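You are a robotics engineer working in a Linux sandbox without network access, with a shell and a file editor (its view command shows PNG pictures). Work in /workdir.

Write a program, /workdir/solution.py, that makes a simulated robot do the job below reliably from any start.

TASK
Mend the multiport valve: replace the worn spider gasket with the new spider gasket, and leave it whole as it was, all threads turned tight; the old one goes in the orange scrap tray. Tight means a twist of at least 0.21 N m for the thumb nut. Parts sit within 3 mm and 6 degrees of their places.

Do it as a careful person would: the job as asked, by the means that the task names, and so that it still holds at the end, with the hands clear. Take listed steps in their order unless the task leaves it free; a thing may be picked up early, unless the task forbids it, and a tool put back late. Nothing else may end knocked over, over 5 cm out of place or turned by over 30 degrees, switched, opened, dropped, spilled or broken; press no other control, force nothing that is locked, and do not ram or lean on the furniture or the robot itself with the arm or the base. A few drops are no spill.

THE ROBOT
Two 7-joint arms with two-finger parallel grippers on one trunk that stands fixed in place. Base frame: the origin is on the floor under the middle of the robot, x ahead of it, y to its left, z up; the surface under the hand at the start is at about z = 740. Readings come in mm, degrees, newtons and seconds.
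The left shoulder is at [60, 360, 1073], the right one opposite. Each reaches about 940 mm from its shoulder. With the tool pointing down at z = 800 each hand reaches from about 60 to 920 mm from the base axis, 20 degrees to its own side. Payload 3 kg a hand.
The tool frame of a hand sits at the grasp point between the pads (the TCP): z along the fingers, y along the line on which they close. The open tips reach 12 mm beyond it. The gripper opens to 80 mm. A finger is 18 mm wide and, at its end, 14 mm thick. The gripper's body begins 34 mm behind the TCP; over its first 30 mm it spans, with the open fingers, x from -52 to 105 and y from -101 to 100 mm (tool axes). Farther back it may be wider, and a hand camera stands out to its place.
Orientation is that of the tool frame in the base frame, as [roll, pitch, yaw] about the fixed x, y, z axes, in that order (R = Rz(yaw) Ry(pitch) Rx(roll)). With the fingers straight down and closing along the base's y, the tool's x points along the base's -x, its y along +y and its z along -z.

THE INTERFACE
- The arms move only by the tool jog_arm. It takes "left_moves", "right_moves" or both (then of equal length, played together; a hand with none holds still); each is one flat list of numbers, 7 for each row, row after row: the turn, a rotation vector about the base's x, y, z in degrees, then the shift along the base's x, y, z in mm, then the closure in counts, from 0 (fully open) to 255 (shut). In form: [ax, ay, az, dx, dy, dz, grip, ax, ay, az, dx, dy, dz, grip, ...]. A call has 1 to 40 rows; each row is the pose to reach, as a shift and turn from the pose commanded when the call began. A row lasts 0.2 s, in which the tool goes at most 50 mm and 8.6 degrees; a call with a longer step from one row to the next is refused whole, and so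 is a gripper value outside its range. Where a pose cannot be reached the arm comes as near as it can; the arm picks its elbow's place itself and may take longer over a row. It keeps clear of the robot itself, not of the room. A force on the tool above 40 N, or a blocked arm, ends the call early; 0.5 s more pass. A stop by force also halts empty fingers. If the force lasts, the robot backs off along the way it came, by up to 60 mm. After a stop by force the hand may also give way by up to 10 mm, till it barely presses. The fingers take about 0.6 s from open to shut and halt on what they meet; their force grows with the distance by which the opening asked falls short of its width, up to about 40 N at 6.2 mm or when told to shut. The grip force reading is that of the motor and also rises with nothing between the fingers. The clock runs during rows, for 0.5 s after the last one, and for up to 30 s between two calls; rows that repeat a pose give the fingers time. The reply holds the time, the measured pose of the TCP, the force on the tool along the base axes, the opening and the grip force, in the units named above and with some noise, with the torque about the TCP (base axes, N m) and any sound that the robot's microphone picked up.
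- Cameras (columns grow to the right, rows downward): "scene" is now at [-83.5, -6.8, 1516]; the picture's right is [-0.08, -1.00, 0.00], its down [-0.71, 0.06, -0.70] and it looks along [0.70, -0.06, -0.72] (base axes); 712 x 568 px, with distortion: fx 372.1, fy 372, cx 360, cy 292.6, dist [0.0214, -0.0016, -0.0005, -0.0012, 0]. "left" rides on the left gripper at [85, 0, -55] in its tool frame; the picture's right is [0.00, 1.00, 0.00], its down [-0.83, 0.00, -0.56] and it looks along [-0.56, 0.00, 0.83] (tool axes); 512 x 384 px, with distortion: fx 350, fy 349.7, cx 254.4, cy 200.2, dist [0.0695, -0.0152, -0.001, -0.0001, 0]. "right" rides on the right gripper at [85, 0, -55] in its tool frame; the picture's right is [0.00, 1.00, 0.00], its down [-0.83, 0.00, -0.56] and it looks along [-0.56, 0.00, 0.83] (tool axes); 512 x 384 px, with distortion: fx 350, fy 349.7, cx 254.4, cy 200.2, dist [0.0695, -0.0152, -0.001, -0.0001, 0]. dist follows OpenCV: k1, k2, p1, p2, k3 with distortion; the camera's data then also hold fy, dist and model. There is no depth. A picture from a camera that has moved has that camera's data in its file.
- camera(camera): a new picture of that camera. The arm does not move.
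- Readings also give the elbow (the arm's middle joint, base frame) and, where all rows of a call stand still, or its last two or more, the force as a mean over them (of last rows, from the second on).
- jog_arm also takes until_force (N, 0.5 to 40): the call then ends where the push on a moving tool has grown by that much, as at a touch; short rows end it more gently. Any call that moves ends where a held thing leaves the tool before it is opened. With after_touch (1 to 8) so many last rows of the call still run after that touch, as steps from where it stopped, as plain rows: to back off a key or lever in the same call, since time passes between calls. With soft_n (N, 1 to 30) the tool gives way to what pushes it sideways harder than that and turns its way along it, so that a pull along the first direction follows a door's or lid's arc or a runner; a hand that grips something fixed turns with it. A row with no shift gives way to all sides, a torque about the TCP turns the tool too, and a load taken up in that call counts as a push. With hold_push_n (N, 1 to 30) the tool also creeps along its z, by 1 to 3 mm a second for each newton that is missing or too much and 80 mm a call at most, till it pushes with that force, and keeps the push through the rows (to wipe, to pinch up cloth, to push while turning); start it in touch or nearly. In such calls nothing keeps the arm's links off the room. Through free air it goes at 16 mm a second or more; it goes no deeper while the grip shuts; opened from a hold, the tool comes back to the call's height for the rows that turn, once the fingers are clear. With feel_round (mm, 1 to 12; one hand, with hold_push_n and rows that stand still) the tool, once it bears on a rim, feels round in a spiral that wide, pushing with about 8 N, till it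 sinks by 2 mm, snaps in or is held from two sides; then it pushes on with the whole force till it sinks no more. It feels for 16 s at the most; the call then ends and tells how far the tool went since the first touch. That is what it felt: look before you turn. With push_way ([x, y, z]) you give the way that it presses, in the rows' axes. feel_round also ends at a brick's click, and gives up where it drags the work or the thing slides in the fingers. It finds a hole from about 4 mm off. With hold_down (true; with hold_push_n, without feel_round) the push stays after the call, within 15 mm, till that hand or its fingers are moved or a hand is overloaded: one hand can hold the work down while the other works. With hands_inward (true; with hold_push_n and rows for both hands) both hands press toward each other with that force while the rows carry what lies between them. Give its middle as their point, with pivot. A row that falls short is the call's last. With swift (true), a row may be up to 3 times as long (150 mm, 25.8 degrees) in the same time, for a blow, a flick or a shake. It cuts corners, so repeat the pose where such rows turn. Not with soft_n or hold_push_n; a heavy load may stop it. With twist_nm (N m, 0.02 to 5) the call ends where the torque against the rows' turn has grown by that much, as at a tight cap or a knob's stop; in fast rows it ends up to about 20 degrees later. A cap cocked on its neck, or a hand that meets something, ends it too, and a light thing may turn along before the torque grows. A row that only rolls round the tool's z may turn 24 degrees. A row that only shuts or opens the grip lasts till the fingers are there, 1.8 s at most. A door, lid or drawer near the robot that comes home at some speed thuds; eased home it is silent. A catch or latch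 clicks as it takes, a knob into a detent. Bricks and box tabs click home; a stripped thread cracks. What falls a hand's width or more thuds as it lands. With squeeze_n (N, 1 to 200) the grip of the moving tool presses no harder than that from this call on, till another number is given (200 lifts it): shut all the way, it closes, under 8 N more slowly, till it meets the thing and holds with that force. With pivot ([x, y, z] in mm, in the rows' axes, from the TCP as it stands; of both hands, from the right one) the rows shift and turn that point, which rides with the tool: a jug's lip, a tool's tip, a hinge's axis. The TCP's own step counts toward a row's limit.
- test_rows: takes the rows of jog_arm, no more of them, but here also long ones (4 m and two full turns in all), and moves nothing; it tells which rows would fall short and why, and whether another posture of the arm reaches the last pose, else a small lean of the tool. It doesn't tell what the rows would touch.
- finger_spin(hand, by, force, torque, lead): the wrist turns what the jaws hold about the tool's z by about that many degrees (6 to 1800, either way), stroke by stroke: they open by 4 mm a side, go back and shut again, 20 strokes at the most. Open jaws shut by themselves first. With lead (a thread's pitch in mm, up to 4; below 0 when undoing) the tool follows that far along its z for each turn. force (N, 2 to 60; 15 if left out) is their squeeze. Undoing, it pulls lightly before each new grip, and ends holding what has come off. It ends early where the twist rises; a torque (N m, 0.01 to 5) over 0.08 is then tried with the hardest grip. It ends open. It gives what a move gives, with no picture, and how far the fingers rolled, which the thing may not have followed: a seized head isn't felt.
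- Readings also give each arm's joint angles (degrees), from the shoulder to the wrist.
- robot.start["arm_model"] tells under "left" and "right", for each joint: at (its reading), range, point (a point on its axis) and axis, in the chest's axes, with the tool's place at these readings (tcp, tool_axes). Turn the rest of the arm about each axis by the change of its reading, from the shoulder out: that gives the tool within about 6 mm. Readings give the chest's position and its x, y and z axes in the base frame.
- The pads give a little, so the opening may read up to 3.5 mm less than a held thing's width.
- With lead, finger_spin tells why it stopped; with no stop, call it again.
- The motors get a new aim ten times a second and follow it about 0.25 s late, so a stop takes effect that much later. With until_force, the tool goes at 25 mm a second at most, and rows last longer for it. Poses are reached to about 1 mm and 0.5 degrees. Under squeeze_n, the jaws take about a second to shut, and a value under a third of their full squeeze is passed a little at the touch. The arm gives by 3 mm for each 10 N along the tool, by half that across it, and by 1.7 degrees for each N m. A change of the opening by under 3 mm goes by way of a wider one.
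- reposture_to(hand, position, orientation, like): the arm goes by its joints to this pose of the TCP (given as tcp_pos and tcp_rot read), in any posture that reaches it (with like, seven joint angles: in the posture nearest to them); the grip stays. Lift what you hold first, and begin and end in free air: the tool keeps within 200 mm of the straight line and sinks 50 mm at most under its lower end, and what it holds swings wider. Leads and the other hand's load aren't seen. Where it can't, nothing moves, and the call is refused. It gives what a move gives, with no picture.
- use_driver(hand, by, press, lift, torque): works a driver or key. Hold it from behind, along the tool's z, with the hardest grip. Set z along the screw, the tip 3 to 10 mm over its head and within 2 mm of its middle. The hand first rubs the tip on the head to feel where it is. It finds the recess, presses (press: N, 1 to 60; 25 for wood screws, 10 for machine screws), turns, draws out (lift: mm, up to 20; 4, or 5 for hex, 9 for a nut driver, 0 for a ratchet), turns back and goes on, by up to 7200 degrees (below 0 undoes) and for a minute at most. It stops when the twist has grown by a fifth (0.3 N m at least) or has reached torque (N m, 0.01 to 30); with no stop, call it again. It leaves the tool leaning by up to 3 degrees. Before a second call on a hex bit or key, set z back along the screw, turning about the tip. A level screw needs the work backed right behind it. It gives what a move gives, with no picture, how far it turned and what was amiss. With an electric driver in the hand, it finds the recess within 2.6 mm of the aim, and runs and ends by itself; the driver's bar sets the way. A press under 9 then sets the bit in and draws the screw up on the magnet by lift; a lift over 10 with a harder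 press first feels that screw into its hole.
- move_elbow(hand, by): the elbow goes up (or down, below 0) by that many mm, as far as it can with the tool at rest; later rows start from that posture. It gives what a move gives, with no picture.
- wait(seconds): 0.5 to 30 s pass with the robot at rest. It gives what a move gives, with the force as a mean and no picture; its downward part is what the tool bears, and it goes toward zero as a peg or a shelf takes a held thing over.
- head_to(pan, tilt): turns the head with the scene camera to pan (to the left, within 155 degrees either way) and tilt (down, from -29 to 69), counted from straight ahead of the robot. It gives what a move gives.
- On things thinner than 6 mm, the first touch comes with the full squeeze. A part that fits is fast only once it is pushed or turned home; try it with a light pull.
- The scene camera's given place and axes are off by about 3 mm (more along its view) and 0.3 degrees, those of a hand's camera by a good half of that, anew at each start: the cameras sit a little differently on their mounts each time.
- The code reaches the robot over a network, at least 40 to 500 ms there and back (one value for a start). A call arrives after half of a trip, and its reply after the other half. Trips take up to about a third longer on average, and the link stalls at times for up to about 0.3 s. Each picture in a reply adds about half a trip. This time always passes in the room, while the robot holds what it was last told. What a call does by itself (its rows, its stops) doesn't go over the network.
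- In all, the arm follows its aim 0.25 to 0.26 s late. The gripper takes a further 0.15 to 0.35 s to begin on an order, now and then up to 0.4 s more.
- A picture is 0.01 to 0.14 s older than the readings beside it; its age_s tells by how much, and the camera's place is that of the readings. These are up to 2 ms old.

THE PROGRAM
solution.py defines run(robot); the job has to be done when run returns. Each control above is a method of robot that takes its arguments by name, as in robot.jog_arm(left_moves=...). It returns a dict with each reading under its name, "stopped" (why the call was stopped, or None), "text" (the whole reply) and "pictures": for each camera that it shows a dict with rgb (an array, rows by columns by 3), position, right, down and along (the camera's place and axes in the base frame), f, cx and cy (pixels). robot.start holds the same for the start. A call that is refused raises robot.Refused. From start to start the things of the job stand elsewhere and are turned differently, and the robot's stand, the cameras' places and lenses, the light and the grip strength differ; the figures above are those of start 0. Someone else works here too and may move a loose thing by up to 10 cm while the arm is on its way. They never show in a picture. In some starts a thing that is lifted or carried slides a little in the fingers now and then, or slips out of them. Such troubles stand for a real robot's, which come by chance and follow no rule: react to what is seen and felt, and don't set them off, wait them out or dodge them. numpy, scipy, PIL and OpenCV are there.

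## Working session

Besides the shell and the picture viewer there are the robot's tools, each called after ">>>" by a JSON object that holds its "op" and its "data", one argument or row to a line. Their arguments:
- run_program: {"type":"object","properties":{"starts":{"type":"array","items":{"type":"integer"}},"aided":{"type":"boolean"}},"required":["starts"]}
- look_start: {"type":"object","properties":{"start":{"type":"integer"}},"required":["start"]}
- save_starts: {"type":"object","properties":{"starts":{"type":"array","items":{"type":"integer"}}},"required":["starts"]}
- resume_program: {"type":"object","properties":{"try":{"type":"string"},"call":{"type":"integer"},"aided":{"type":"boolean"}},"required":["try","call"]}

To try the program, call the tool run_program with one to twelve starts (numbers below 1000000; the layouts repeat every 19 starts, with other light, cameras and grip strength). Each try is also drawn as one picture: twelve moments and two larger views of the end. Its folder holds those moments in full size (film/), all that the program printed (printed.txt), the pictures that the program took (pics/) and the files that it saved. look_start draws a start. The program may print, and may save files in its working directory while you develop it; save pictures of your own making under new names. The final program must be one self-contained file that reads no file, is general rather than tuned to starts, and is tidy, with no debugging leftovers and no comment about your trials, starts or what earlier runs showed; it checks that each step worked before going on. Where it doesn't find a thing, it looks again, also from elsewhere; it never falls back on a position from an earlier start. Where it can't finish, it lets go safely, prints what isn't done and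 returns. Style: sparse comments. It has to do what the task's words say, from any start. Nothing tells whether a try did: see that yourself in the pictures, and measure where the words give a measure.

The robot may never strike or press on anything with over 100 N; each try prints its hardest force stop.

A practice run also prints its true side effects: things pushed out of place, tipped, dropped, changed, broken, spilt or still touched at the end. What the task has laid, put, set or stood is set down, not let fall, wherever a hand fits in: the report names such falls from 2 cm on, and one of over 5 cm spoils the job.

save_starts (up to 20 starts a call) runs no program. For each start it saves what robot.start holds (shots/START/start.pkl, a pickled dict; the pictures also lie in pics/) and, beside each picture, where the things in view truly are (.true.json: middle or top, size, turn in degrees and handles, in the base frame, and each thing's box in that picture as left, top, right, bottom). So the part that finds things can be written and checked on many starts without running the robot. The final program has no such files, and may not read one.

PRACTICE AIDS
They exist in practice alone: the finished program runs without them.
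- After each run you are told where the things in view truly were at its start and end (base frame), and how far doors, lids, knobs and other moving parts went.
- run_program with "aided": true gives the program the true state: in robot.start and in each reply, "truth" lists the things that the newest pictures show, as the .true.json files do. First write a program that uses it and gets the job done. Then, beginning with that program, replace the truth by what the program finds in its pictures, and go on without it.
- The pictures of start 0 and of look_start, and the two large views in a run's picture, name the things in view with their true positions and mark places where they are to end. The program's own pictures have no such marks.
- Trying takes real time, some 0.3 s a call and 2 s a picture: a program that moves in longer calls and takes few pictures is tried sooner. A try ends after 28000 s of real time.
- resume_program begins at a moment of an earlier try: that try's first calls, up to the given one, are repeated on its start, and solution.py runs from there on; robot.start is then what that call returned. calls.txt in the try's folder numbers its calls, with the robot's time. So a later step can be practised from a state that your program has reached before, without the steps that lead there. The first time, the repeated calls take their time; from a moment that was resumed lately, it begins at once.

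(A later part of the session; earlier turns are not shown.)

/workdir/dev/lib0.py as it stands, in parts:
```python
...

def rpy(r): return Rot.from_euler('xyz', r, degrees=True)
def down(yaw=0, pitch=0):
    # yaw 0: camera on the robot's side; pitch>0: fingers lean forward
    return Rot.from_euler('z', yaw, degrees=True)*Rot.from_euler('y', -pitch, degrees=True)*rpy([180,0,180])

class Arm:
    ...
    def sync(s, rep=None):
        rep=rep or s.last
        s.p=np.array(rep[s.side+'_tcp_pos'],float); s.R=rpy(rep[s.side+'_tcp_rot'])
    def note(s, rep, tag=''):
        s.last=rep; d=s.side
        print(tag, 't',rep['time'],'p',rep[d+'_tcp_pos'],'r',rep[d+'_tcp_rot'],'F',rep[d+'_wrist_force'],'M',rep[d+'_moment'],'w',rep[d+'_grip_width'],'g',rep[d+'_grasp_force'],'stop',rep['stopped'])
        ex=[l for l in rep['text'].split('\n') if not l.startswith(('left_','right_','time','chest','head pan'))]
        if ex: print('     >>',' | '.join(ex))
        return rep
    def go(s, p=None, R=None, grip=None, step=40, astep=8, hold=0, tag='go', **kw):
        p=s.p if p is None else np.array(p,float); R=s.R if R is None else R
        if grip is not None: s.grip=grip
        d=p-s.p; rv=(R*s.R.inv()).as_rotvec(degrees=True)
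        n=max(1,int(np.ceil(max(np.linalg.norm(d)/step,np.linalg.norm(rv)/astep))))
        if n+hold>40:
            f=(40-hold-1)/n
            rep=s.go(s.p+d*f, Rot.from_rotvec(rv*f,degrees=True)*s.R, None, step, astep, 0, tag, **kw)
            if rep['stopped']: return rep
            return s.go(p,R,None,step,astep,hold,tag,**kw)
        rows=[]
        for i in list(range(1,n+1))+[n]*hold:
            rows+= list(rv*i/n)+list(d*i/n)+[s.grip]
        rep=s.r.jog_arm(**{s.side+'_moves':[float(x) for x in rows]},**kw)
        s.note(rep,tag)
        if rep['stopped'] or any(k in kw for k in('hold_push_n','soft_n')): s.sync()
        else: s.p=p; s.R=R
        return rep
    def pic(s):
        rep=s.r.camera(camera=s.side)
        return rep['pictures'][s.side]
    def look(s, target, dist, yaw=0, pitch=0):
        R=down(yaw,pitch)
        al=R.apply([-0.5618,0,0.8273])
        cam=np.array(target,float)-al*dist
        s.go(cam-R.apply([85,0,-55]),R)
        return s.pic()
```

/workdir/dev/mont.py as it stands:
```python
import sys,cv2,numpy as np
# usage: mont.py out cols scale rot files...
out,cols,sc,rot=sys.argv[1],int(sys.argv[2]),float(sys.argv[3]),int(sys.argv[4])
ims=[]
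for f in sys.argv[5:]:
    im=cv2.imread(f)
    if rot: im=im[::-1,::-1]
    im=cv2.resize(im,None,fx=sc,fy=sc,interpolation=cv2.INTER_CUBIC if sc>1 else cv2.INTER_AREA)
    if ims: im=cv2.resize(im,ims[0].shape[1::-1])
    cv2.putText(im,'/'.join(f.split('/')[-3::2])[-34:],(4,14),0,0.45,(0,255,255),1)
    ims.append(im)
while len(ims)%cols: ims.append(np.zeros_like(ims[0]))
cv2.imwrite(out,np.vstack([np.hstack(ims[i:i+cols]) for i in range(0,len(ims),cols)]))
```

View /workdir/dev/m.png

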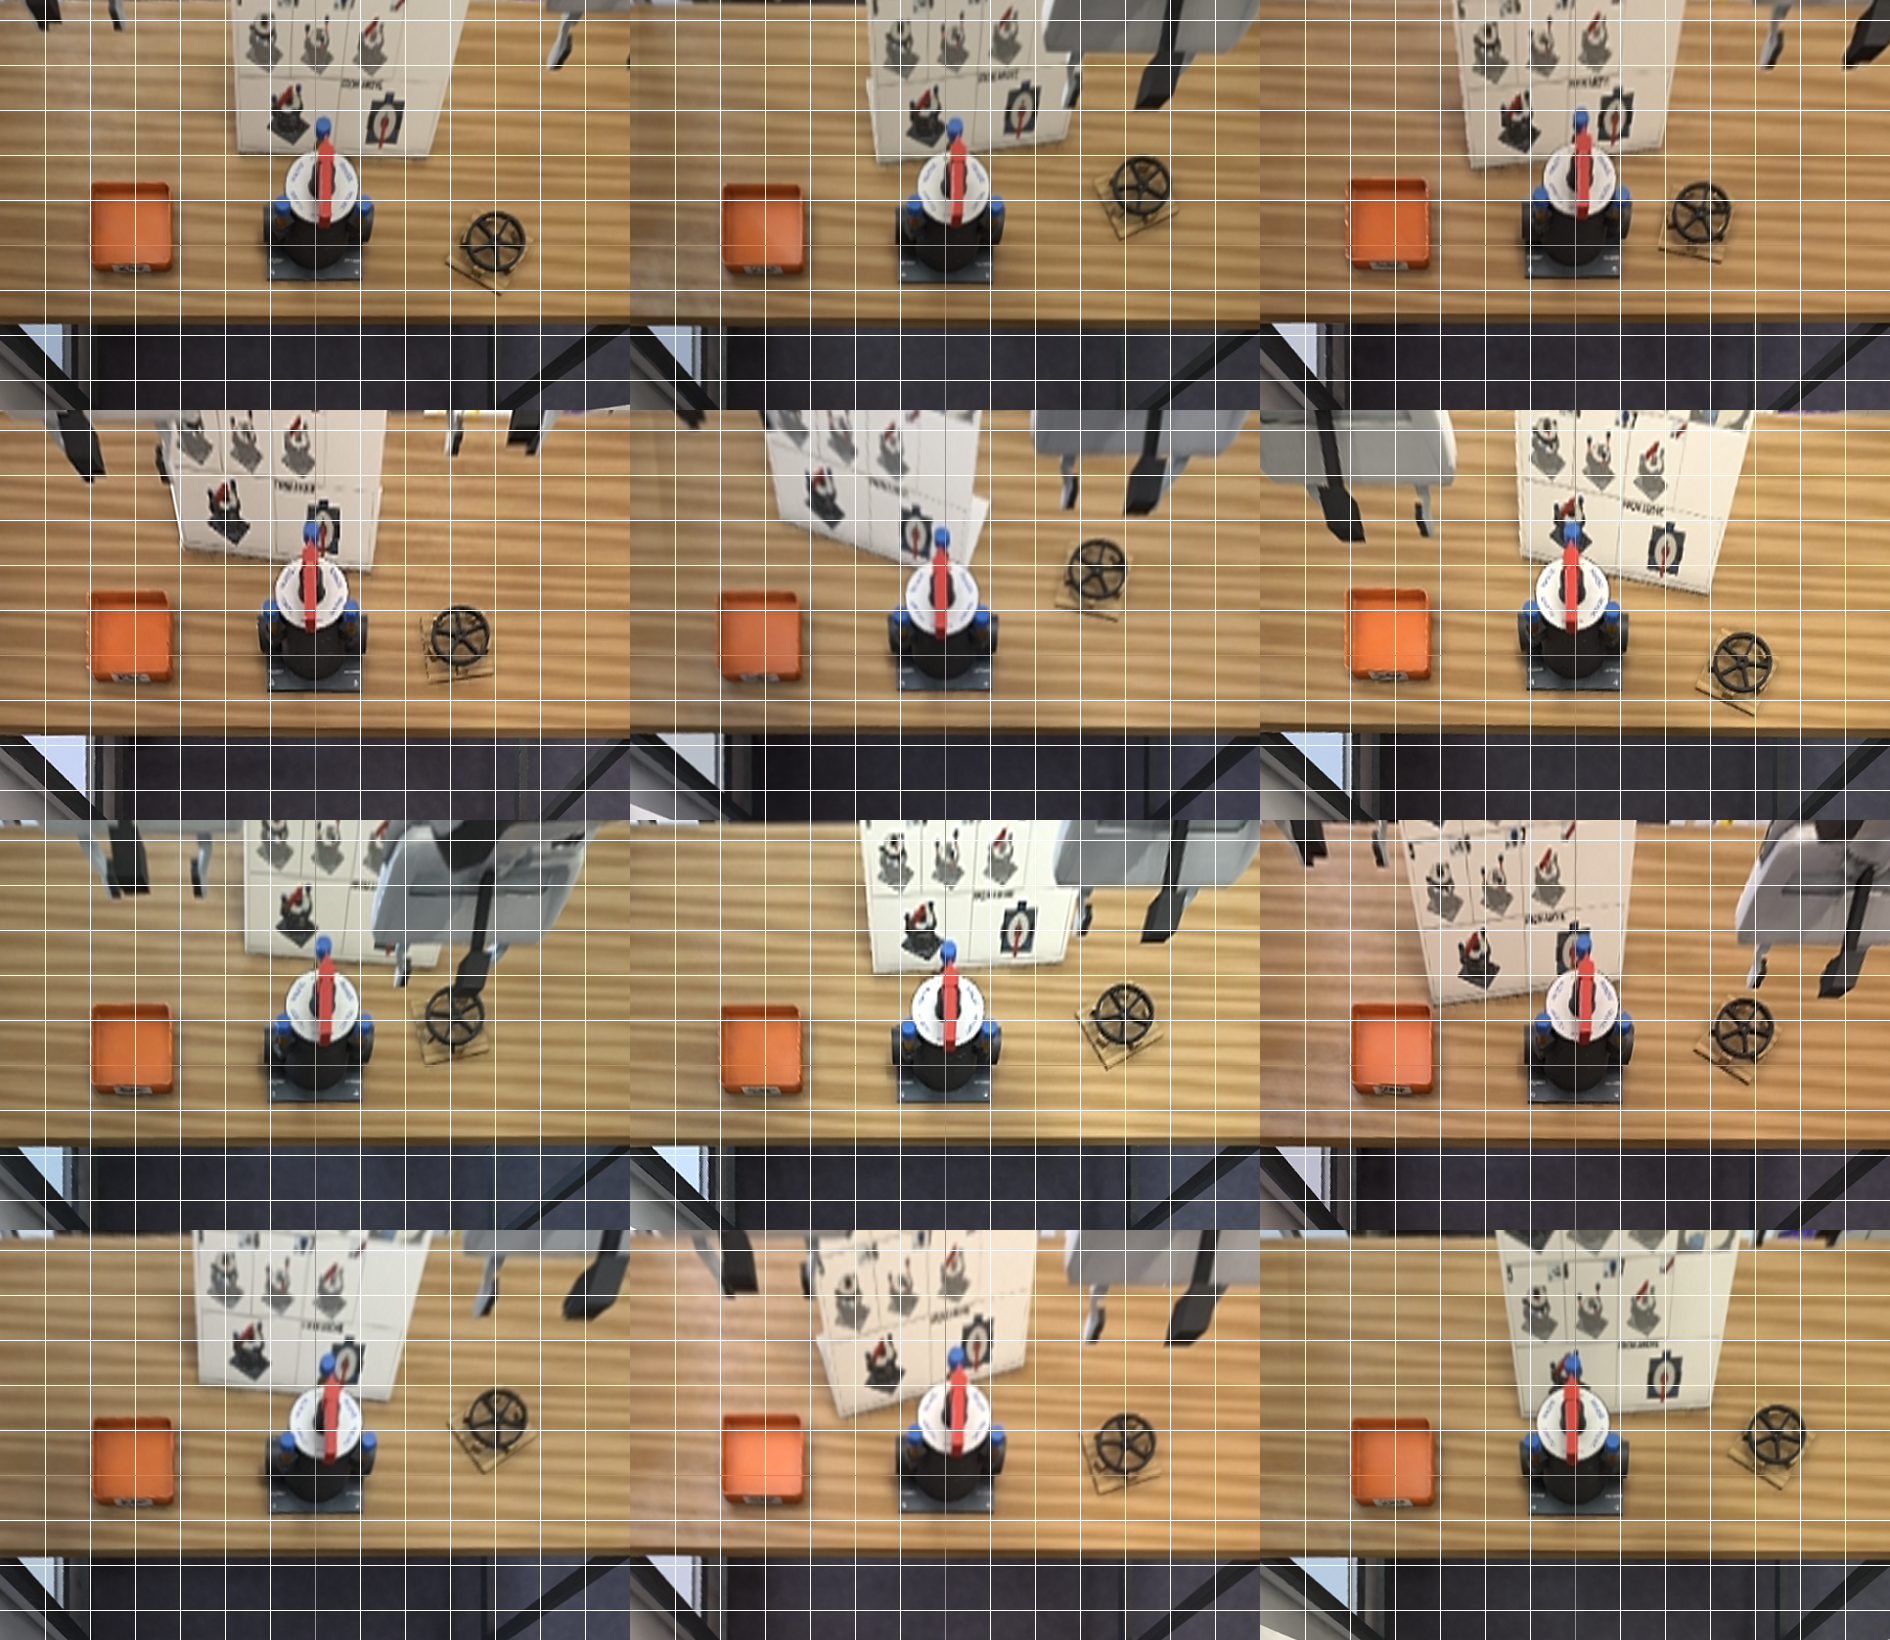

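```bash
cd /workdir; python3 - <<'EOF'
s=open('dev/lib0.py').read()
s=s.replace("""        if rep['stopped'] or any(k in kw for k in('hold_push_n','soft_n')): s.sync()
        else: s.p=p; s.R=R
""","""        s.sync()
""")
s=s.replace("""    def pic(s):""","""    def setgrip(s,width,n=4,**kw):
        s.grip=float(np.clip(255*(1-width/80),0,255))
        rep=s.r.jog_arm(**{s.side+'_moves':[0,0,0,0,0,0,s.grip]*n},**kw); s.note(rep,'grip'); s.sync(); return rep
    def rel(s,d,**kw): return s.go(s.p+np.array(d,float),None,**kw)
    def spin(s,**kw):
        rep=s.r.finger_spin(hand=s.side,**kw); s.note(rep,'spin %s'%kw); s.sync(); return rep
    def pic(s):""")
s=s.replace("""not l.startswith(('left_','right_','time','chest','head pan'))]""","""not l.startswith(('left_','right_','time','chest','head pan','left joints allow','right joints allow'))]""")
open('dev/lib0.py','w').write(s)
EOF
cat > dev/e2.py <<'EOF'
def run(robot):
    a=Arm(robot,'right')
    V=np.array([680,-110,0.])
    a.go(V+[0,0,960],down(0),grip=100)
    a.pic()
    a.go(V+[0,0,892],down(0),step=20)
    a.pic()
    a.setgrip(0)
    a.pic()
    a.rel([0,0,30],step=5)
    a.pic()
    a.rel([0,0,30])
    a.go([600,-260,950],down(0))
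    a.go([650,-280,790],down(0))
    a.rel([0,0,-50],step=3,until_force=4)
    a.pic()
    a.setgrip(50)
    a.rel([0,0,60]); a.pic()
    a.rel([0,0,150])
    a.look([680,-110,875],170,0,0)
    a.look([680,-110,875],170,0,-30)
    N=np.array([627.2,-185.4,0])
    a.go(N+[0,0,920],down(-55),grip=110)
    a.go(N+[0,0,868],down(-55),step=20)
    a.pic()
    a.spin(by=-720,lead=-1.25,force=30)
    a.pic()
EOF
cat dev/lib0.py dev/e2.py > solution.py
```

```text
(no output)
```

>>> {"op": "run_program", "data": {
  "starts": [0],
  "aided": true
}}

```text
start 0: the program ran to its end; ended at 81 s after 26 calls; force stops 1, the hardest at 40 N; side effects: none; picture: runs/003_start0/film.png
truly, at the start (base frame, mm): new spider gasket middle [660.0, -496.0, 763.0], turned -120.0 degrees; valve cover middle [696.0, -110.0, 851.0], turned -90.0 degrees; valve handle middle [644.0, -110.0, 887.0], turned -90.0 degrees; thumb nut middle [772.0, -110.0, 853.0], turned -90.0 degrees; thumb nut middle [627.0, -35.0, 853.0], turned -90.0 degrees; thumb nut middle [627.0, -185.0, 853.0], turned -90.0 degrees; scrap top [700.0, 290.0, 744.0], turned -90.0 degrees; orange scrap tray middle [700.0, 290.0, 752.0], turned -90.0 degrees; gasket board middle [660.0, -496.0, 750.0], turned -120.0 degrees
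truly, at the end (base frame, mm): new spider gasket middle [660.0, -496.0, 763.0], turned -120.0 degrees; valve rotor middle [680.0, -110.0, 849.0], turned -90.0 degrees; valve cover middle [696.0, -110.0, 851.0], turned -90.0 degrees; valve handle middle [597.0, -274.0, 752.0], turned -90.0 degrees; thumb nut middle [772.0, -110.0, 853.0], turned -90.0 degrees; thumb nut middle [627.0, -35.0, 853.0], turned -90.0 degrees; thumb nut middle [627.0, -185.0, 855.0], turned -86.0 degrees; scrap top [700.0, 290.0, 744.0], turned -90.0 degrees; leaflet middle [966.0, -153.0, 873.0], turned -92.0 degrees; gasket board middle [660.0, -496.0, 750.0], turned -120.0 degrees; orange scrap tray middle [700.0, 290.0, 752.0], turned -90.0 degrees
0] r [-180.0, 0.2, -179.9] F [-0.1, -0.4, -0.5] M [-0.05, -0.05, -0.01] w 25.6 g 40.3 stop None
go t 13.7 p [637.5, -273.9, 835.3] r [179.7, -0.1, -180.0] F [-0.7, -0.5, 1.4] M [0.15, -0.02, 0.05] w 25.6 g 40.1 stop stopped in row 5 (right hand): the force on the tool passed its limit at 40 N (the readings are from after the stop); the commanded pose is now the measured one
     >> stops so far: 1, the hardest at 40 N | stopped in row 5 (right hand): the force on the tool passed its limit at 40 N (the readings are from after the stop); the commanded pose is now the measured one
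go t 14.8 p [637.8, -273.4, 835.3] r [179.6, -0.1, -179.8] F [0.3, -0.2, 1.7] M [0.09, -0.02, -0.06] w 25.6 g 40.2 stop stopped in row 2 (right hand): the force on the tool changed by as much as was asked; the commanded pose now lies on the row's line, as far along as the tool got
     >> stops so far: 1, the hardest at 40 N | stopped in row 2 (right hand): the force on the tool changed by as much as was asked; the commanded pose now lies on the row's line, as far along as the tool got
grip t 17.2 p [637.8, -273.5, 835.4] r [179.7, -0.1, -179.8] F [-0.8, 0.6, -0.5] M [0.02, 0.04, 0.03] w 49.7 g 0.0 stop None
     >> stops so far: 1, the hardest at 40 N
go t 18.2 p [636.3, -272.8, 894.9] r [179.7, -0.1, -179.8] F [0.6, -0.3, 0.7] M [0.03, 0.03, 0.0] w 49.7 g 0.1 stop None
     >> stops so far: 1, the hardest at 40 N
go t 19.8 p [638.9, -273.5, 1044.4] r [-179.9, -0.3, -179.8] F [0.8, 0.2, -0.4] M [-0.01, 0.02, 0.01] w 49.7 g 0.1 stop None
     >> stops so far: 1, the hardest at 40 N
go t 21.4 p [669.7, -110.9, 962.8] r [179.9, 0.0, -180.0] F [0.1, -1.0, -0.3] M [0.03, -0.02, -0.02] w 49.7 g 0.1 stop None
     >> stops so far: 1, the hardest at 40 N
go t 23.1 p [711.7, -109.5, 952.9] r [180.0, -27.9, 179.9] F [-0.1, -0.2, 0.2] M [0.0, 0.01, 0.0] w 49.7 g 0.1 stop None
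     >> stops so far: 1, the hardest at 40 N
go t 25.6 p [626.1, -184.8, 919.7] r [179.8, -0.2, 125.1] F [-0.2, -1.3, -0.5] M [0.02, 0.02, 0.03] w 45.5 g 0.1 stop None
     >> stops so far: 1, the hardest at 40 N
go t 26.9 p [626.1, -184.7, 868.6] r [180.0, -0.2, 124.8] F [-0.1, -0.3, -0.1] M [-0.05, 0.03, 0.01] w 45.5 g 0.1 stop None
     >> stops so far: 1, the hardest at 40 N
spin {'by': -720, 'lead': -1.25, 'force': 30} t 80.9 p [627.0, -184.8, 871.3] r [178.9, 0.2, -54.7] F [0.8, 0.5, -0.2] M [0.01, 0.01, 0.02] w 45.1 g 0.2 stop None
     >> stops so far: 1, the hardest at 40 N | fingers rolled: -720.0 | strokes: 5
```

```bash
cd /workdir; head -c 1500 runs/003_start0/printed.txt; cat runs/003_start0/calls.txt | cut -c1-90; f=(runs/003_start0/pics/*right.png); python3 dev/mont.py dev/m.png 3 1.25 1 ${f[@]:2:3} ${f[@]:7:4}; cat runs/003_start0/pics/*true.json 2>/dev/null | head -c 300
```

```text
go t 3.2 p [680.0, -109.7, 962.3] r [180.0, 0.0, 180.0] F [0.4, 0.9, 0.6] M [-0.02, -0.01, -0.01] w 49.0 g 0.0 stop None
go t 5.5 p [680.1, -110.1, 890.7] r [180.0, 0.0, -179.9] F [0.3, -0.4, -0.2] M [-0.03, 0.03, -0.01] w 49.0 g 0.0 stop None
grip t 7.5 p [680.2, -110.1, 890.8] r [180.0, 0.0, 180.0] F [-0.3, -0.2, 0.1] M [0.0, 0.0, -0.01] w 25.6 g 40.1 stop None
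go t 9.5 p [680.6, -110.2, 920.5] r [180.0, 0.0, 180.0] F [0.4, 0.5, 0.9] M [-0.02, -0.04, 0.0] w 25.6 g 40.3 stop None
go t 10.5 p [679.8, -110.4, 950.2] r [180.0, 0.0, 180.0] F [1.3, -0.6, -1.6] M [-0.02, -0.05, -0.02] w 25.6 g 40.2 stop None
go t 12.1 p [600.2, -261.1, 950.0] r [-180.0, 0.2, -179.9] F [-0.1, -0.4, -0.5] M [-0.05, -0.05, -0.01] w 25.6 g 40.3 stop None
go t 13.7 p [637.5, -273.9, 835.3] r [179.7, -0.1, -180.0] F [-0.7, -0.5, 1.4] M [0.15, -0.02, 0.05] w 25.6 g 40.1 stop stopped in row 5 (right hand): the force on the tool passed its limit at 40 N (the readings are from after the stop); the commanded pose is now the measured one
     >> stops so far: 1, the hardest at 40 N | stopped in row 5 (right hand): the force on the tool passed its limit at 40 N (the readings are from after the stop); the commanded pose is now the measured one
go t 14.8 p [637.8, -273.4, 835.3] r [179.6, -0.1, -179.8] F [0.3, -0.2, 1.7] M [0.09, -0.02, -0.06] w 25.6 g 40.2 stop stopped in row 2 (right hand): the force on the tool changed by as much as was asked; the commanded pose now lies on the row's line, as far along as the1 3.2 s jog_arm
2 3.3 s camera
3 5.5 s jog_arm
4 5.6 s camera
5 7.5 s jog_arm
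6 7.6 s camera
7 9.5 s jog_arm
8 9.6 s camera
9 10.5 s jog_arm
10 12.1 s jog_arm
11 13.7 s jog_arm
12 14.8 s jog_arm
13 14.9 s camera
14 17.2 s jog_arm
15 18.2 s jog_arm
16 18.4 s camera
17 19.8 s jog_arm
18 21.4 s jog_arm
19 21.6 s camera
20 23.1 s jog_arm
21 23.2 s camera
22 25.6 s jog_arm
23 26.9 s jog_arm
24 27.0 s camera
25 80.9 s finger_spin
26 81.0 s camera
```

View /workdir/dev/m.png

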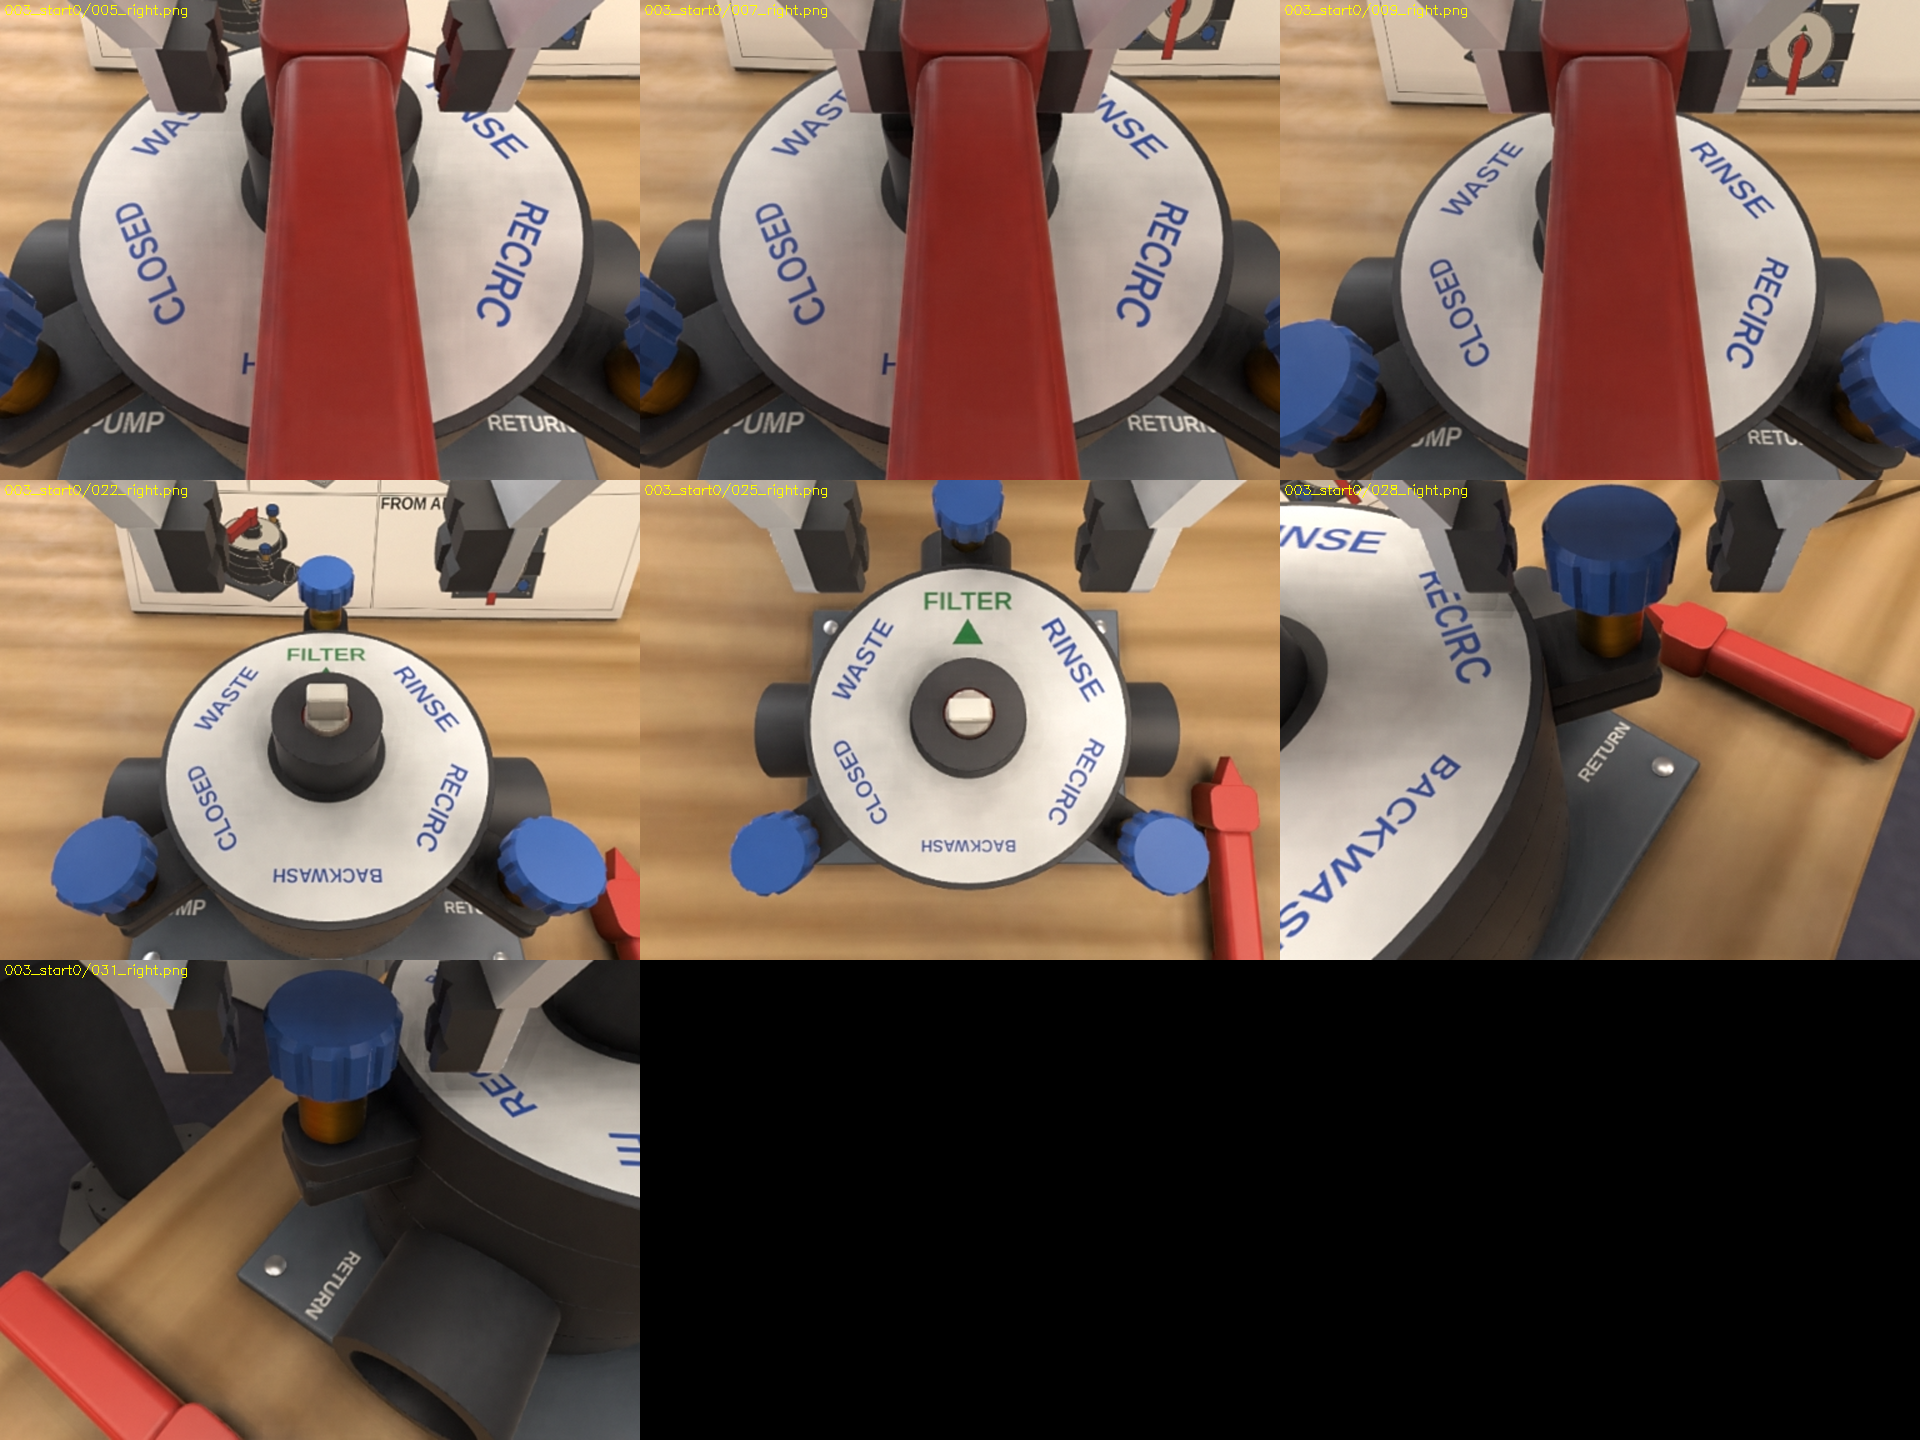

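```bash
cd /workdir; python3 - <<'EOF'
s=open('dev/lib0.py').read()
s=s.replace("""'stop',rep['stopped'])""","""'STOP' if rep['stopped'] else '')""")
s=s.replace("""'left joints allow',""","""'stops so far','left joints allow',""")
s=s.replace("""    def pic(s):
        rep=s.r.camera(camera=s.side)
""","""    def pic(s,*names):
        rep=s.r.camera(camera=s.side)
        for o in rep.get('truth',[]):
            if any(n in o['name'] for n in names): print('   T',{k:v for k,v in o.items() if k!='box'})
""")
open('dev/lib0.py','w').write(s)
EOF
cat > dev/e3.py <<'EOF'
def run(robot):
    a=Arm(robot,'right'); a.grip=110
    a.pic('nut')
    a.spin(by=-1800,lead=-1.25,force=30)
    a.pic('nut')
EOF
cat dev/lib0.py dev/e3.py > solution.py
```

```text
(no output)
```

>>> {"op": "resume_program", "data": {
  "try": "003_start0",
  "call": 26,
  "aided": true
}}

```text
start 0: the program ran to its end; ended at 152 s after 3 calls; force stops 1, the hardest at 40 N; side effects: none; picture: runs/004_start0/film.png
truly, at the start (base frame, mm): new spider gasket middle [660.0, -496.0, 763.0], turned -120.0 degrees; valve cover middle [696.0, -110.0, 851.0], turned -90.0 degrees; valve handle middle [644.0, -110.0, 887.0], turned -90.0 degrees; thumb nut middle [772.0, -110.0, 853.0], turned -90.0 degrees; thumb nut middle [627.0, -35.0, 853.0], turned -90.0 degrees; thumb nut middle [627.0, -185.0, 853.0], turned -90.0 degrees; scrap top [700.0, 290.0, 744.0], turned -90.0 degrees; orange scrap tray middle [700.0, 290.0, 752.0], turned -90.0 degrees; gasket board middle [660.0, -496.0, 750.0], turned -120.0 degrees
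truly, at the end (base frame, mm): new spider gasket middle [660.0, -496.0, 763.0], turned -120.0 degrees; valve rotor middle [680.0, -110.0, 849.0], turned -90.0 degrees; valve cover middle [696.0, -110.0, 851.0], turned -90.0 degrees; valve handle middle [608.0, -295.0, 752.0], turned -100.0 degrees; thumb nut middle [627.0, -35.0, 853.0], turned -90.0 degrees; thumb nut middle [627.0, -185.0, 858.0], turned 32.0 degrees; scrap top [700.0, 290.0, 744.0], turned -90.0 degrees; leaflet middle [966.0, -153.0, 873.0], turned -92.0 degrees; gasket board middle [660.0, -496.0, 750.0], turned -120.0 degrees; orange scrap tray middle [700.0, 290.0, 752.0], turned -90.0 degrees
   T {'name': 'thumb nut', 'centre': [772.0, -110.0, 853.0], 'size': [30.0, 30.0, 34.0], 'yaw': -90.0, 'tilt': 0, 'foot_top_z': [836.0, 870.0]}
   T {'name': 'thumb nut', 'centre': [627.0, -35.0, 853.0], 'size': [30.0, 30.0, 34.0], 'yaw': -90.0, 'tilt': 0, 'foot_top_z': [836.0, 870.0]}
   T {'name': 'thumb nut', 'centre': [627.0, -185.0, 855.0], 'size': [30.0, 30.0, 34.0], 'yaw': -88.0, 'tilt': 0, 'foot_top_z': [838.0, 872.0]}
spin {'by': -1800, 'lead': -1.25, 'force': 30} t 152.3 p [626.9, -185.4, 875.2] r [179.8, 0.7, 65.8] F [-0.4, 0.2, 0.1] M [0.01, -0.02, 0.01] w 44.9 g 0.1 
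     >> fingers rolled: -840.0 | strokes: 6
   T {'name': 'thumb nut', 'centre': [772.0, -110.0, 853.0], 'size': [30.0, 30.0, 34.0], 'yaw': -90.0, 'tilt': 0, 'foot_top_z': [836.0, 870.0]}
   T {'name': 'thumb nut', 'centre': [627.0, -35.0, 853.0], 'size': [30.0, 30.0, 34.0], 'yaw': -90.0, 'tilt': 0, 'foot_top_z': [836.0, 870.0]}
   T {'name': 'thumb nut', 'centre': [627.0, -185.0, 858.0], 'size': [30.0, 30.0, 34.0], 'yaw': 32.0, 'tilt': 0, 'foot_top_z': [841.0, 875.0]}
```

```bash
cd /workdir; tail -4 runs/004_start0/calls.txt; python3 - <<'EOF'
s=open('dev/lib0.py').read()
s=s.replace("""    def pic(s,*names):""","""    def rows(s,rows,tag='rows',**kw):
        rep=s.r.jog_arm(**{s.side+'_moves':[float(x) for r in rows for x in r]},**kw); s.note(rep,tag); s.sync(); s.grip=rows[-1][6]
        print('      J',rep[s.side+'_joint angles']); return rep
    def roll(s,ang,dz,grip,step=23,**kw):
        n=int(np.ceil(abs(ang)/step))
        return s.rows([[0,0,ang*i/n,0,0,dz*i/n,grip] for i in range(1,n+1)],'roll',**kw)
    def pic(s,*names):""")
open('dev/lib0.py','w').write(s)
EOF
cat > dev/e3.py <<'EOF'
def run(robot):
    a=Arm(robot,'right'); a.grip=110
    print(robot.start['right_joint angles'])
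    j7=robot.start['right_joint angles'][6]
    a.go([627.2,-185.4,875],down(Rot.as_euler(a.R,'xyz',degrees=True)[2]-180))
    a.roll(-(110-j7),0,125)
    for k in range(4):
        a.rows([[0,0,0,0,0,0,255]])
        a.roll(300,1.04,255)
        r=a.rel([0,0,2.5],hold=3)
        a.pic('nut')
        if abs(r['right_wrist_force'][2])<2.5: 
            a.rel([0,0,20]); a.pic('nut'); break
        a.rel([0,0,-1.5])
        a.rows([[0,0,0,0,0,0,125]])
        a.roll(-300,0,125)
EOF
cat dev/lib0.py dev/e3.py > solution.py
```

```text
26 83.3 s camera
27 83.5 s camera
28 152.3 s finger_spin
29 152.4 s camera
```

>>> {"op": "resume_program", "data": {
  "try": "004_start0",
  "call": 29,
  "aided": true
}}

```text
start 0: the program ran to its end; ended at 176 s after 15 calls; force stops 0; side effects: mv nut is still touched; picture: runs/005_start0/film.png
truly, at the start (base frame, mm): new spider gasket middle [660.0, -496.0, 763.0], turned -120.0 degrees; valve cover middle [696.0, -110.0, 851.0], turned -90.0 degrees; valve handle middle [644.0, -110.0, 887.0], turned -90.0 degrees; thumb nut middle [772.0, -110.0, 853.0], turned -90.0 degrees; thumb nut middle [627.0, -35.0, 853.0], turned -90.0 degrees; thumb nut middle [627.0, -185.0, 853.0], turned -90.0 degrees; scrap top [700.0, 290.0, 744.0], turned -90.0 degrees; orange scrap tray middle [700.0, 290.0, 752.0], turned -90.0 degrees; gasket board middle [660.0, -496.0, 750.0], turned -120.0 degrees
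truly, at the end (base frame, mm): new spider gasket middle [660.0, -496.0, 763.0], turned -120.0 degrees; valve rotor middle [680.0, -110.0, 849.0], turned -90.0 degrees; valve cover middle [696.0, -110.0, 851.0], turned -90.0 degrees; valve handle middle [608.0, -295.0, 752.0], turned -100.0 degrees; thumb nut middle [772.0, -110.0, 853.0], turned -90.0 degrees; thumb nut middle [627.0, -35.0, 853.0], turned -90.0 degrees; thumb nut middle [627.0, -183.0, 883.0], turned -87.0 degrees; scrap top [700.0, 290.0, 744.0], turned -90.0 degrees; leaflet middle [966.0, -153.0, 873.0], turned -92.0 degrees; gasket board middle [660.0, -496.0, 750.0], turned -120.0 degrees; orange scrap tray middle [700.0, 290.0, 752.0], turned -90.0 degrees
] w 28.2 g 40.1 
      J [-26.3, 32.3, 45.0, 116.4, -32.6, 44.3, -192.3]
go t 162.7 p [627.1, -185.4, 876.8] r [-179.9, -0.1, 50.8] F [-0.1, 0.2, -6.1] M [0.02, -0.01, 0.0] w 28.2 g 39.6 
   T {'name': 'thumb nut', 'centre': [772.0, -110.0, 853.0], 'size': [30.0, 30.0, 34.0], 'yaw': -90.0, 'tilt': 0, 'foot_top_z': [836.0, 870.0]}
   T {'name': 'thumb nut', 'centre': [627.0, -35.0, 853.0], 'size': [30.0, 30.0, 34.0], 'yaw': -90.0, 'tilt': 0, 'foot_top_z': [836.0, 870.0]}
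   T {'name': 'thumb nut', 'centre': [627.0, -185.0, 859.0], 'size': [30.0, 30.0, 34.0], 'yaw': -27.0, 'tilt': 0, 'foot_top_z': [842.0, 876.0]}
go t 163.7 p [627.1, -185.4, 876.8] r [-180.0, -0.2, 50.8] F [4.0, 0.6, -5.1] M [0.03, 0.04, 0.04] w 28.2 g 39.6 
rows t 165.3 p [627.1, -185.4, 876.9] r [-180.0, -0.1, 50.8] F [-0.3, 0.4, -0.2] M [0.0, 0.04, 0.0] w 41.1 g 0.1 
      J [-26.2, 32.2, 45.0, 116.4, -32.5, 44.3, -192.4]
roll t 168.8 p [627.1, -185.8, 877.2] r [-179.9, 0.1, 110.5] F [-0.4, -0.6, -0.7] M [0.0, -0.02, 0.03] w 41.1 g 0.0 
      J [23.6, 23.3, -6.6, 117.8, 4.0, 39.1, 84.0]
rows t 170.0 p [627.2, -186.0, 877.1] r [-179.9, 0.1, 110.8] F [-0.6, 0.3, 0.1] M [-0.01, 0.02, 0.03] w 28.1 g 40.0 
      J [23.5, 23.3, -6.5, 117.8, 3.9, 39.1, 83.7]
roll t 173.4 p [626.8, -185.7, 878.1] r [180.0, 0.2, 51.1] F [0.8, -0.5, -0.1] M [0.0, -0.01, 0.01] w 28.1 g 40.3 
      J [-25.8, 31.8, 44.6, 116.4, -32.1, 44.6, -192.9]
go t 174.8 p [626.9, -185.7, 880.1] r [-180.0, 0.2, 50.8] F [-0.8, 0.5, -0.7] M [-0.03, 0.0, 0.0] w 28.1 g 39.6 
   T {'name': 'thumb nut', 'centre': [772.0, -110.0, 853.0], 'size': [30.0, 30.0, 34.0], 'yaw': -90.0, 'tilt': 0, 'foot_top_z': [836.0, 870.0]}
   T {'name': 'thumb nut', 'centre': [627.0, -35.0, 853.0], 'size': [30.0, 30.0, 34.0], 'yaw': -90.0, 'tilt': 0, 'foot_top_z': [836.0, 870.0]}
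   T {'name': 'thumb nut', 'centre': [627.0, -185.0, 862.0], 'size': [30.0, 30.0, 34.0], 'yaw': -87.0, 'tilt': 0, 'foot_top_z': [845.0, 879.0]}
go t 175.8 p [626.7, -184.0, 900.4] r [-180.0, 0.2, 50.8] F [-0.1, 0.2, -1.3] M [0.02, 0.01, -0.01] w 28.1 g 40.1 
   T {'name': 'thumb nut', 'centre': [772.0, -110.0, 853.0], 'size': [30.0, 30.0, 34.0], 'yaw': -90.0, 'tilt': 0, 'foot_top_z': [836.0, 870.0]}
   T {'name': 'thumb nut', 'centre': [627.0, -35.0, 853.0], 'size': [30.0, 30.0, 34.0], 'yaw': -90.0, 'tilt': 0, 'foot_top_z': [836.0, 870.0]}
   T {'name': 'thumb nut', 'centre': [627.0, -183.0, 883.0], 'size': [30.0, 30.0, 34.0], 'yaw': -87.0, 'tilt': 0, 'foot_top_z': [866.0, 900.0]}
```

```bash
cd /workdir; cat $(ls -d runs/* | tail -1)/printed.txt | cut -c1-220
```

```text
[-28.3, 34.0, 47.7, 115.7, -36.0, 46.2, -205.0]
go t 153.2 p [626.8, -185.4, 875.4] r [-179.9, 0.0, 65.9] F [-0.8, 0.6, -0.3] M [-0.01, -0.02, -0.01] w 44.9 g 0.1 
roll t 156.6 p [627.2, -186.4, 875.5] r [-180.0, -0.1, 110.2] F [-0.5, -0.5, 0.0] M [0.02, -0.03, 0.0] w 40.9 g 0.0 
      J [23.2, 23.4, -6.3, 118.0, 4.2, 38.8, 83.9]
rows t 157.9 p [627.4, -185.4, 875.9] r [-180.0, -0.1, 110.6] F [0.3, 0.6, 0.3] M [0.03, 0.0, 0.03] w 28.2 g 40.0 
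      J [23.2, 23.5, -6.2, 117.9, 4.1, 38.8, 83.7]
roll t 161.3 p [627.1, -185.4, 876.8] r [-180.0, -0.1, 50.8] F [-1.1, -1.2, 3.0] M [0.04, 0.04, -0.01] w 28.2 g 40.1 
      J [-26.3, 32.3, 45.0, 116.4, -32.6, 44.3, -192.3]
go t 162.7 p [627.1, -185.4, 876.8] r [-179.9, -0.1, 50.8] F [-0.1, 0.2, -6.1] M [0.02, -0.01, 0.0] w 28.2 g 39.6 
   T {'name': 'thumb nut', 'centre': [772.0, -110.0, 853.0], 'size': [30.0, 30.0, 34.0], 'yaw': -90.0, 'tilt': 0, 'foot_top_z': [836.0, 870.0]}
   T {'name': 'thumb nut', 'centre': [627.0, -35.0, 853.0], 'size': [30.0, 30.0, 34.0], 'yaw': -90.0, 'tilt': 0, 'foot_top_z': [836.0, 870.0]}
   T {'name': 'thumb nut', 'centre': [627.0, -185.0, 859.0], 'size': [30.0, 30.0, 34.0], 'yaw': -27.0, 'tilt': 0, 'foot_top_z': [842.0, 876.0]}
go t 163.7 p [627.1, -185.4, 876.8] r [-180.0, -0.2, 50.8] F [4.0, 0.6, -5.1] M [0.03, 0.04, 0.04] w 28.2 g 39.6 
rows t 165.3 p [627.1, -185.4, 876.9] r [-180.0, -0.1, 50.8] F [-0.3, 0.4, -0.2] M [0.0, 0.04, 0.0] w 41.1 g 0.1 
      J [-26.2, 32.2, 45.0, 116.4, -32.5, 44.3, -192.4]
roll t 168.8 p [627.1, -185.8, 877.2] r [-179.9, 0.1, 110.5] F [-0.4, -0.6, -0.7] M [0.0, -0.02, 0.03] w 41.1 g 0.0 
      J [23.6, 23.3, -6.6, 117.8, 4.0, 39.1, 84.0]
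rows t 170.0 p [627.2, -186.0, 877.1] r [-179.9, 0.1, 110.8] F [-0.6, 0.3, 0.1] M [-0.01, 0.02, 0.03] w 28.1 g 40.0 
      J [23.5, 23.3, -6.5, 117.8, 3.9, 39.1, 83.7]
roll t 173.4 p [626.8, -185.7, 878.1] r [180.0, 0.2, 51.1] F [0.8, -0.5, -0.1] M [0.0, -0.01, 0.01] w 28.1 g 40.3 
      J [-25.8, 31.8, 44.6, 116.4, -32.1, 44.6, -192.9]
go t 174.8 p [626.9, -185.7, 880.1] r [-180.0, 0.2, 50.8] F [-0.8, 0.5, -0.7] M [-0.03, 0.0, 0.0] w 28.1 g 39.6 
   T {'name': 'thumb nut', 'centre': [772.0, -110.0, 853.0], 'size': [30.0, 30.0, 34.0], 'yaw': -90.0, 'tilt': 0, 'foot_top_z': [836.0, 870.0]}
   T {'name': 'thumb nut', 'centre': [627.0, -35.0, 853.0], 'size': [30.0, 30.0, 34.0], 'yaw': -90.0, 'tilt': 0, 'foot_top_z': [836.0, 870.0]}
   T {'name': 'thumb nut', 'centre': [627.0, -185.0, 862.0], 'size': [30.0, 30.0, 34.0], 'yaw': -87.0, 'tilt': 0, 'foot_top_z': [845.0, 879.0]}
go t 175.8 p [626.7, -184.0, 900.4] r [-180.0, 0.2, 50.8] F [-0.1, 0.2, -1.3] M [0.02, 0.01, -0.01] w 28.1 g 40.1 
   T {'name': 'thumb nut', 'centre': [772.0, -110.0, 853.0], 'size': [30.0, 30.0, 34.0], 'yaw': -90.0, 'tilt': 0, 'foot_top_z': [836.0, 870.0]}
   T {'name': 'thumb nut', 'centre': [627.0, -35.0, 853.0], 'size': [30.0, 30.0, 34.0], 'yaw': -90.0, 'tilt': 0, 'foot_top_z': [836.0, 870.0]}
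   T {'name': 'thumb nut', 'centre': [627.0, -183.0, 883.0], 'size': [30.0, 30.0, 34.0], 'yaw': -87.0, 'tilt': 0, 'foot_top_z': [866.0, 900.0]}
```

```bash
cd /workdir; python3 - <<'EOF'
s=open('dev/lib0.py').read()
s=s.replace("def rpy(r)","_log=open('log.txt','w',buffering=1)\ndef print(*a):\n    _log.write(' '.join(str(x) for x in a)+'\\n')\ndef rpy(r)")
s=s.replace("""        print('      J',rep[s.side+'_joint angles']); return rep""","""        return rep""")
s+='''
    def yaw(s): return (s.R.as_euler('xyz',degrees=True)[2])%360-180
    def j7(s): return s.last[s.side+'_joint angles'][6]
    def unwind(s,to):
        sg=-1 if s.side=='right' else 1
        ang=sg*(to-s.j7())
        if abs(ang)>1: s.roll(ang,0,s.grip)
'''
open('dev/lib0.py','w').write(s)
EOF
cat > dev/e3.py <<'EOF'
def put(a,xy,z,yaw=0,w=45):
    a.go([a.p[0],a.p[1],930]); a.unwind(0)
    a.go([xy[0],xy[1],930],down(yaw))
    a.go([xy[0],xy[1],z+8])
    a.rel([0,0,-14],step=2,until_force=3)
    a.setgrip(w,1)
    a.go([a.p[0],a.p[1],930])
def unscrew(a,N):
    a.go([N[0],N[1],930],down(0),grip=125)
    a.unwind(85)
    a.go([N[0],N[1],868],down(a.yaw()),step=20)
    for k in range(9):
        a.rows([[0,0,0,0,0,0,255]]+[[0,0,300*i/13,0,0,1.04*i/13,255] for i in range(1,14)]+[[0,0,300,0,0,1.04,255]])
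        if k>=5:
            r=a.rel([0,0,2.5],hold=3)
            if abs(r['right_wrist_force'][2])<2.5: 
                a.rel([0,0,20]); return
            a.rel([0,0,-2.5])
        a.rows([[0,0,0,0,0,0,125]]+[[0,0,-300*i/13,0,0,0,125] for i in range(1,14)])
def run(robot):
    a=Arm(robot,'right'); a.grip=255
    put(a,(570,-400),772)
    a.pic('nut')
    unscrew(a,(772,-110))
    put(a,(570,-600),772)
    unscrew(a,(627.2,-34.6))
    put(a,(620,-650),772)
    a.go([680,-110,950],down(0),grip=60)
    a.pic('nut','cover','rotor')
    a.go([680,-110,869],down(0),step=20)
    a.pic()
    a.setgrip(0,1)
    a.rel([0,0,10],step=3,hold=4)
    a.pic('cover','rotor','spring')
    a.rel([0,0,60],step=6,hold=4)
    a.pic('cover','rotor','spring')
    robot.camera(camera='scene')
EOF
cat dev/lib0.py dev/e3.py > solution.py; tail -1 runs/005_start0/calls.txt
```

```text
44 175.9 s camera
```

>>> {"op": "resume_program", "data": {
  "try": "005_start0",
  "call": 44,
  "aided": true
}}

```text
start 0: the program ran to its end; ended at 372 s after 80 calls; force stops 0; side effects: mv lid is still touched; picture: runs/006_start0/film.png
truly, at the start (base frame, mm): new spider gasket middle [660.0, -496.0, 763.0], turned -120.0 degrees; valve cover middle [696.0, -110.0, 851.0], turned -90.0 degrees; valve handle middle [644.0, -110.0, 887.0], turned -90.0 degrees; thumb nut middle [772.0, -110.0, 853.0], turned -90.0 degrees; thumb nut middle [627.0, -35.0, 853.0], turned -90.0 degrees; thumb nut middle [627.0, -185.0, 853.0], turned -90.0 degrees; scrap top [700.0, 290.0, 744.0], turned -90.0 degrees; orange scrap tray middle [700.0, 290.0, 752.0], turned -90.0 degrees; gasket board middle [660.0, -496.0, 750.0], turned -120.0 degrees
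truly, at the end (base frame, mm): new spider gasket middle [660.0, -496.0, 763.0], turned -120.0 degrees; valve rotor middle [680.0, -109.0, 849.0], turned -90.0 degrees; coil spring middle [680.0, -109.0, 831.0], turned -90.0 degrees; valve cover middle [698.0, -108.0, 921.0], turned -90.0 degrees; valve handle middle [608.0, -295.0, 752.0], turned -100.0 degrees; thumb nut middle [570.0, -600.0, 757.0], turned -88.0 degrees; thumb nut middle [620.0, -649.0, 757.0], turned -105.0 degrees; thumb nut middle [572.0, -400.0, 757.0], turned 42.0 degrees; worn spider gasket middle [681.0, -110.0, 804.0], turned -90.0 degrees; scrap top [700.0, 290.0, 744.0], turned -90.0 degrees; leaflet middle [966.0, -153.0, 873.0], turned -92.0 degrees; orange scrap tray middle [700.0, 290.0, 752.0], turned -90.0 degrees; gasket board middle [660.0, -496.0, 750.0], turned -120.0 degrees
```

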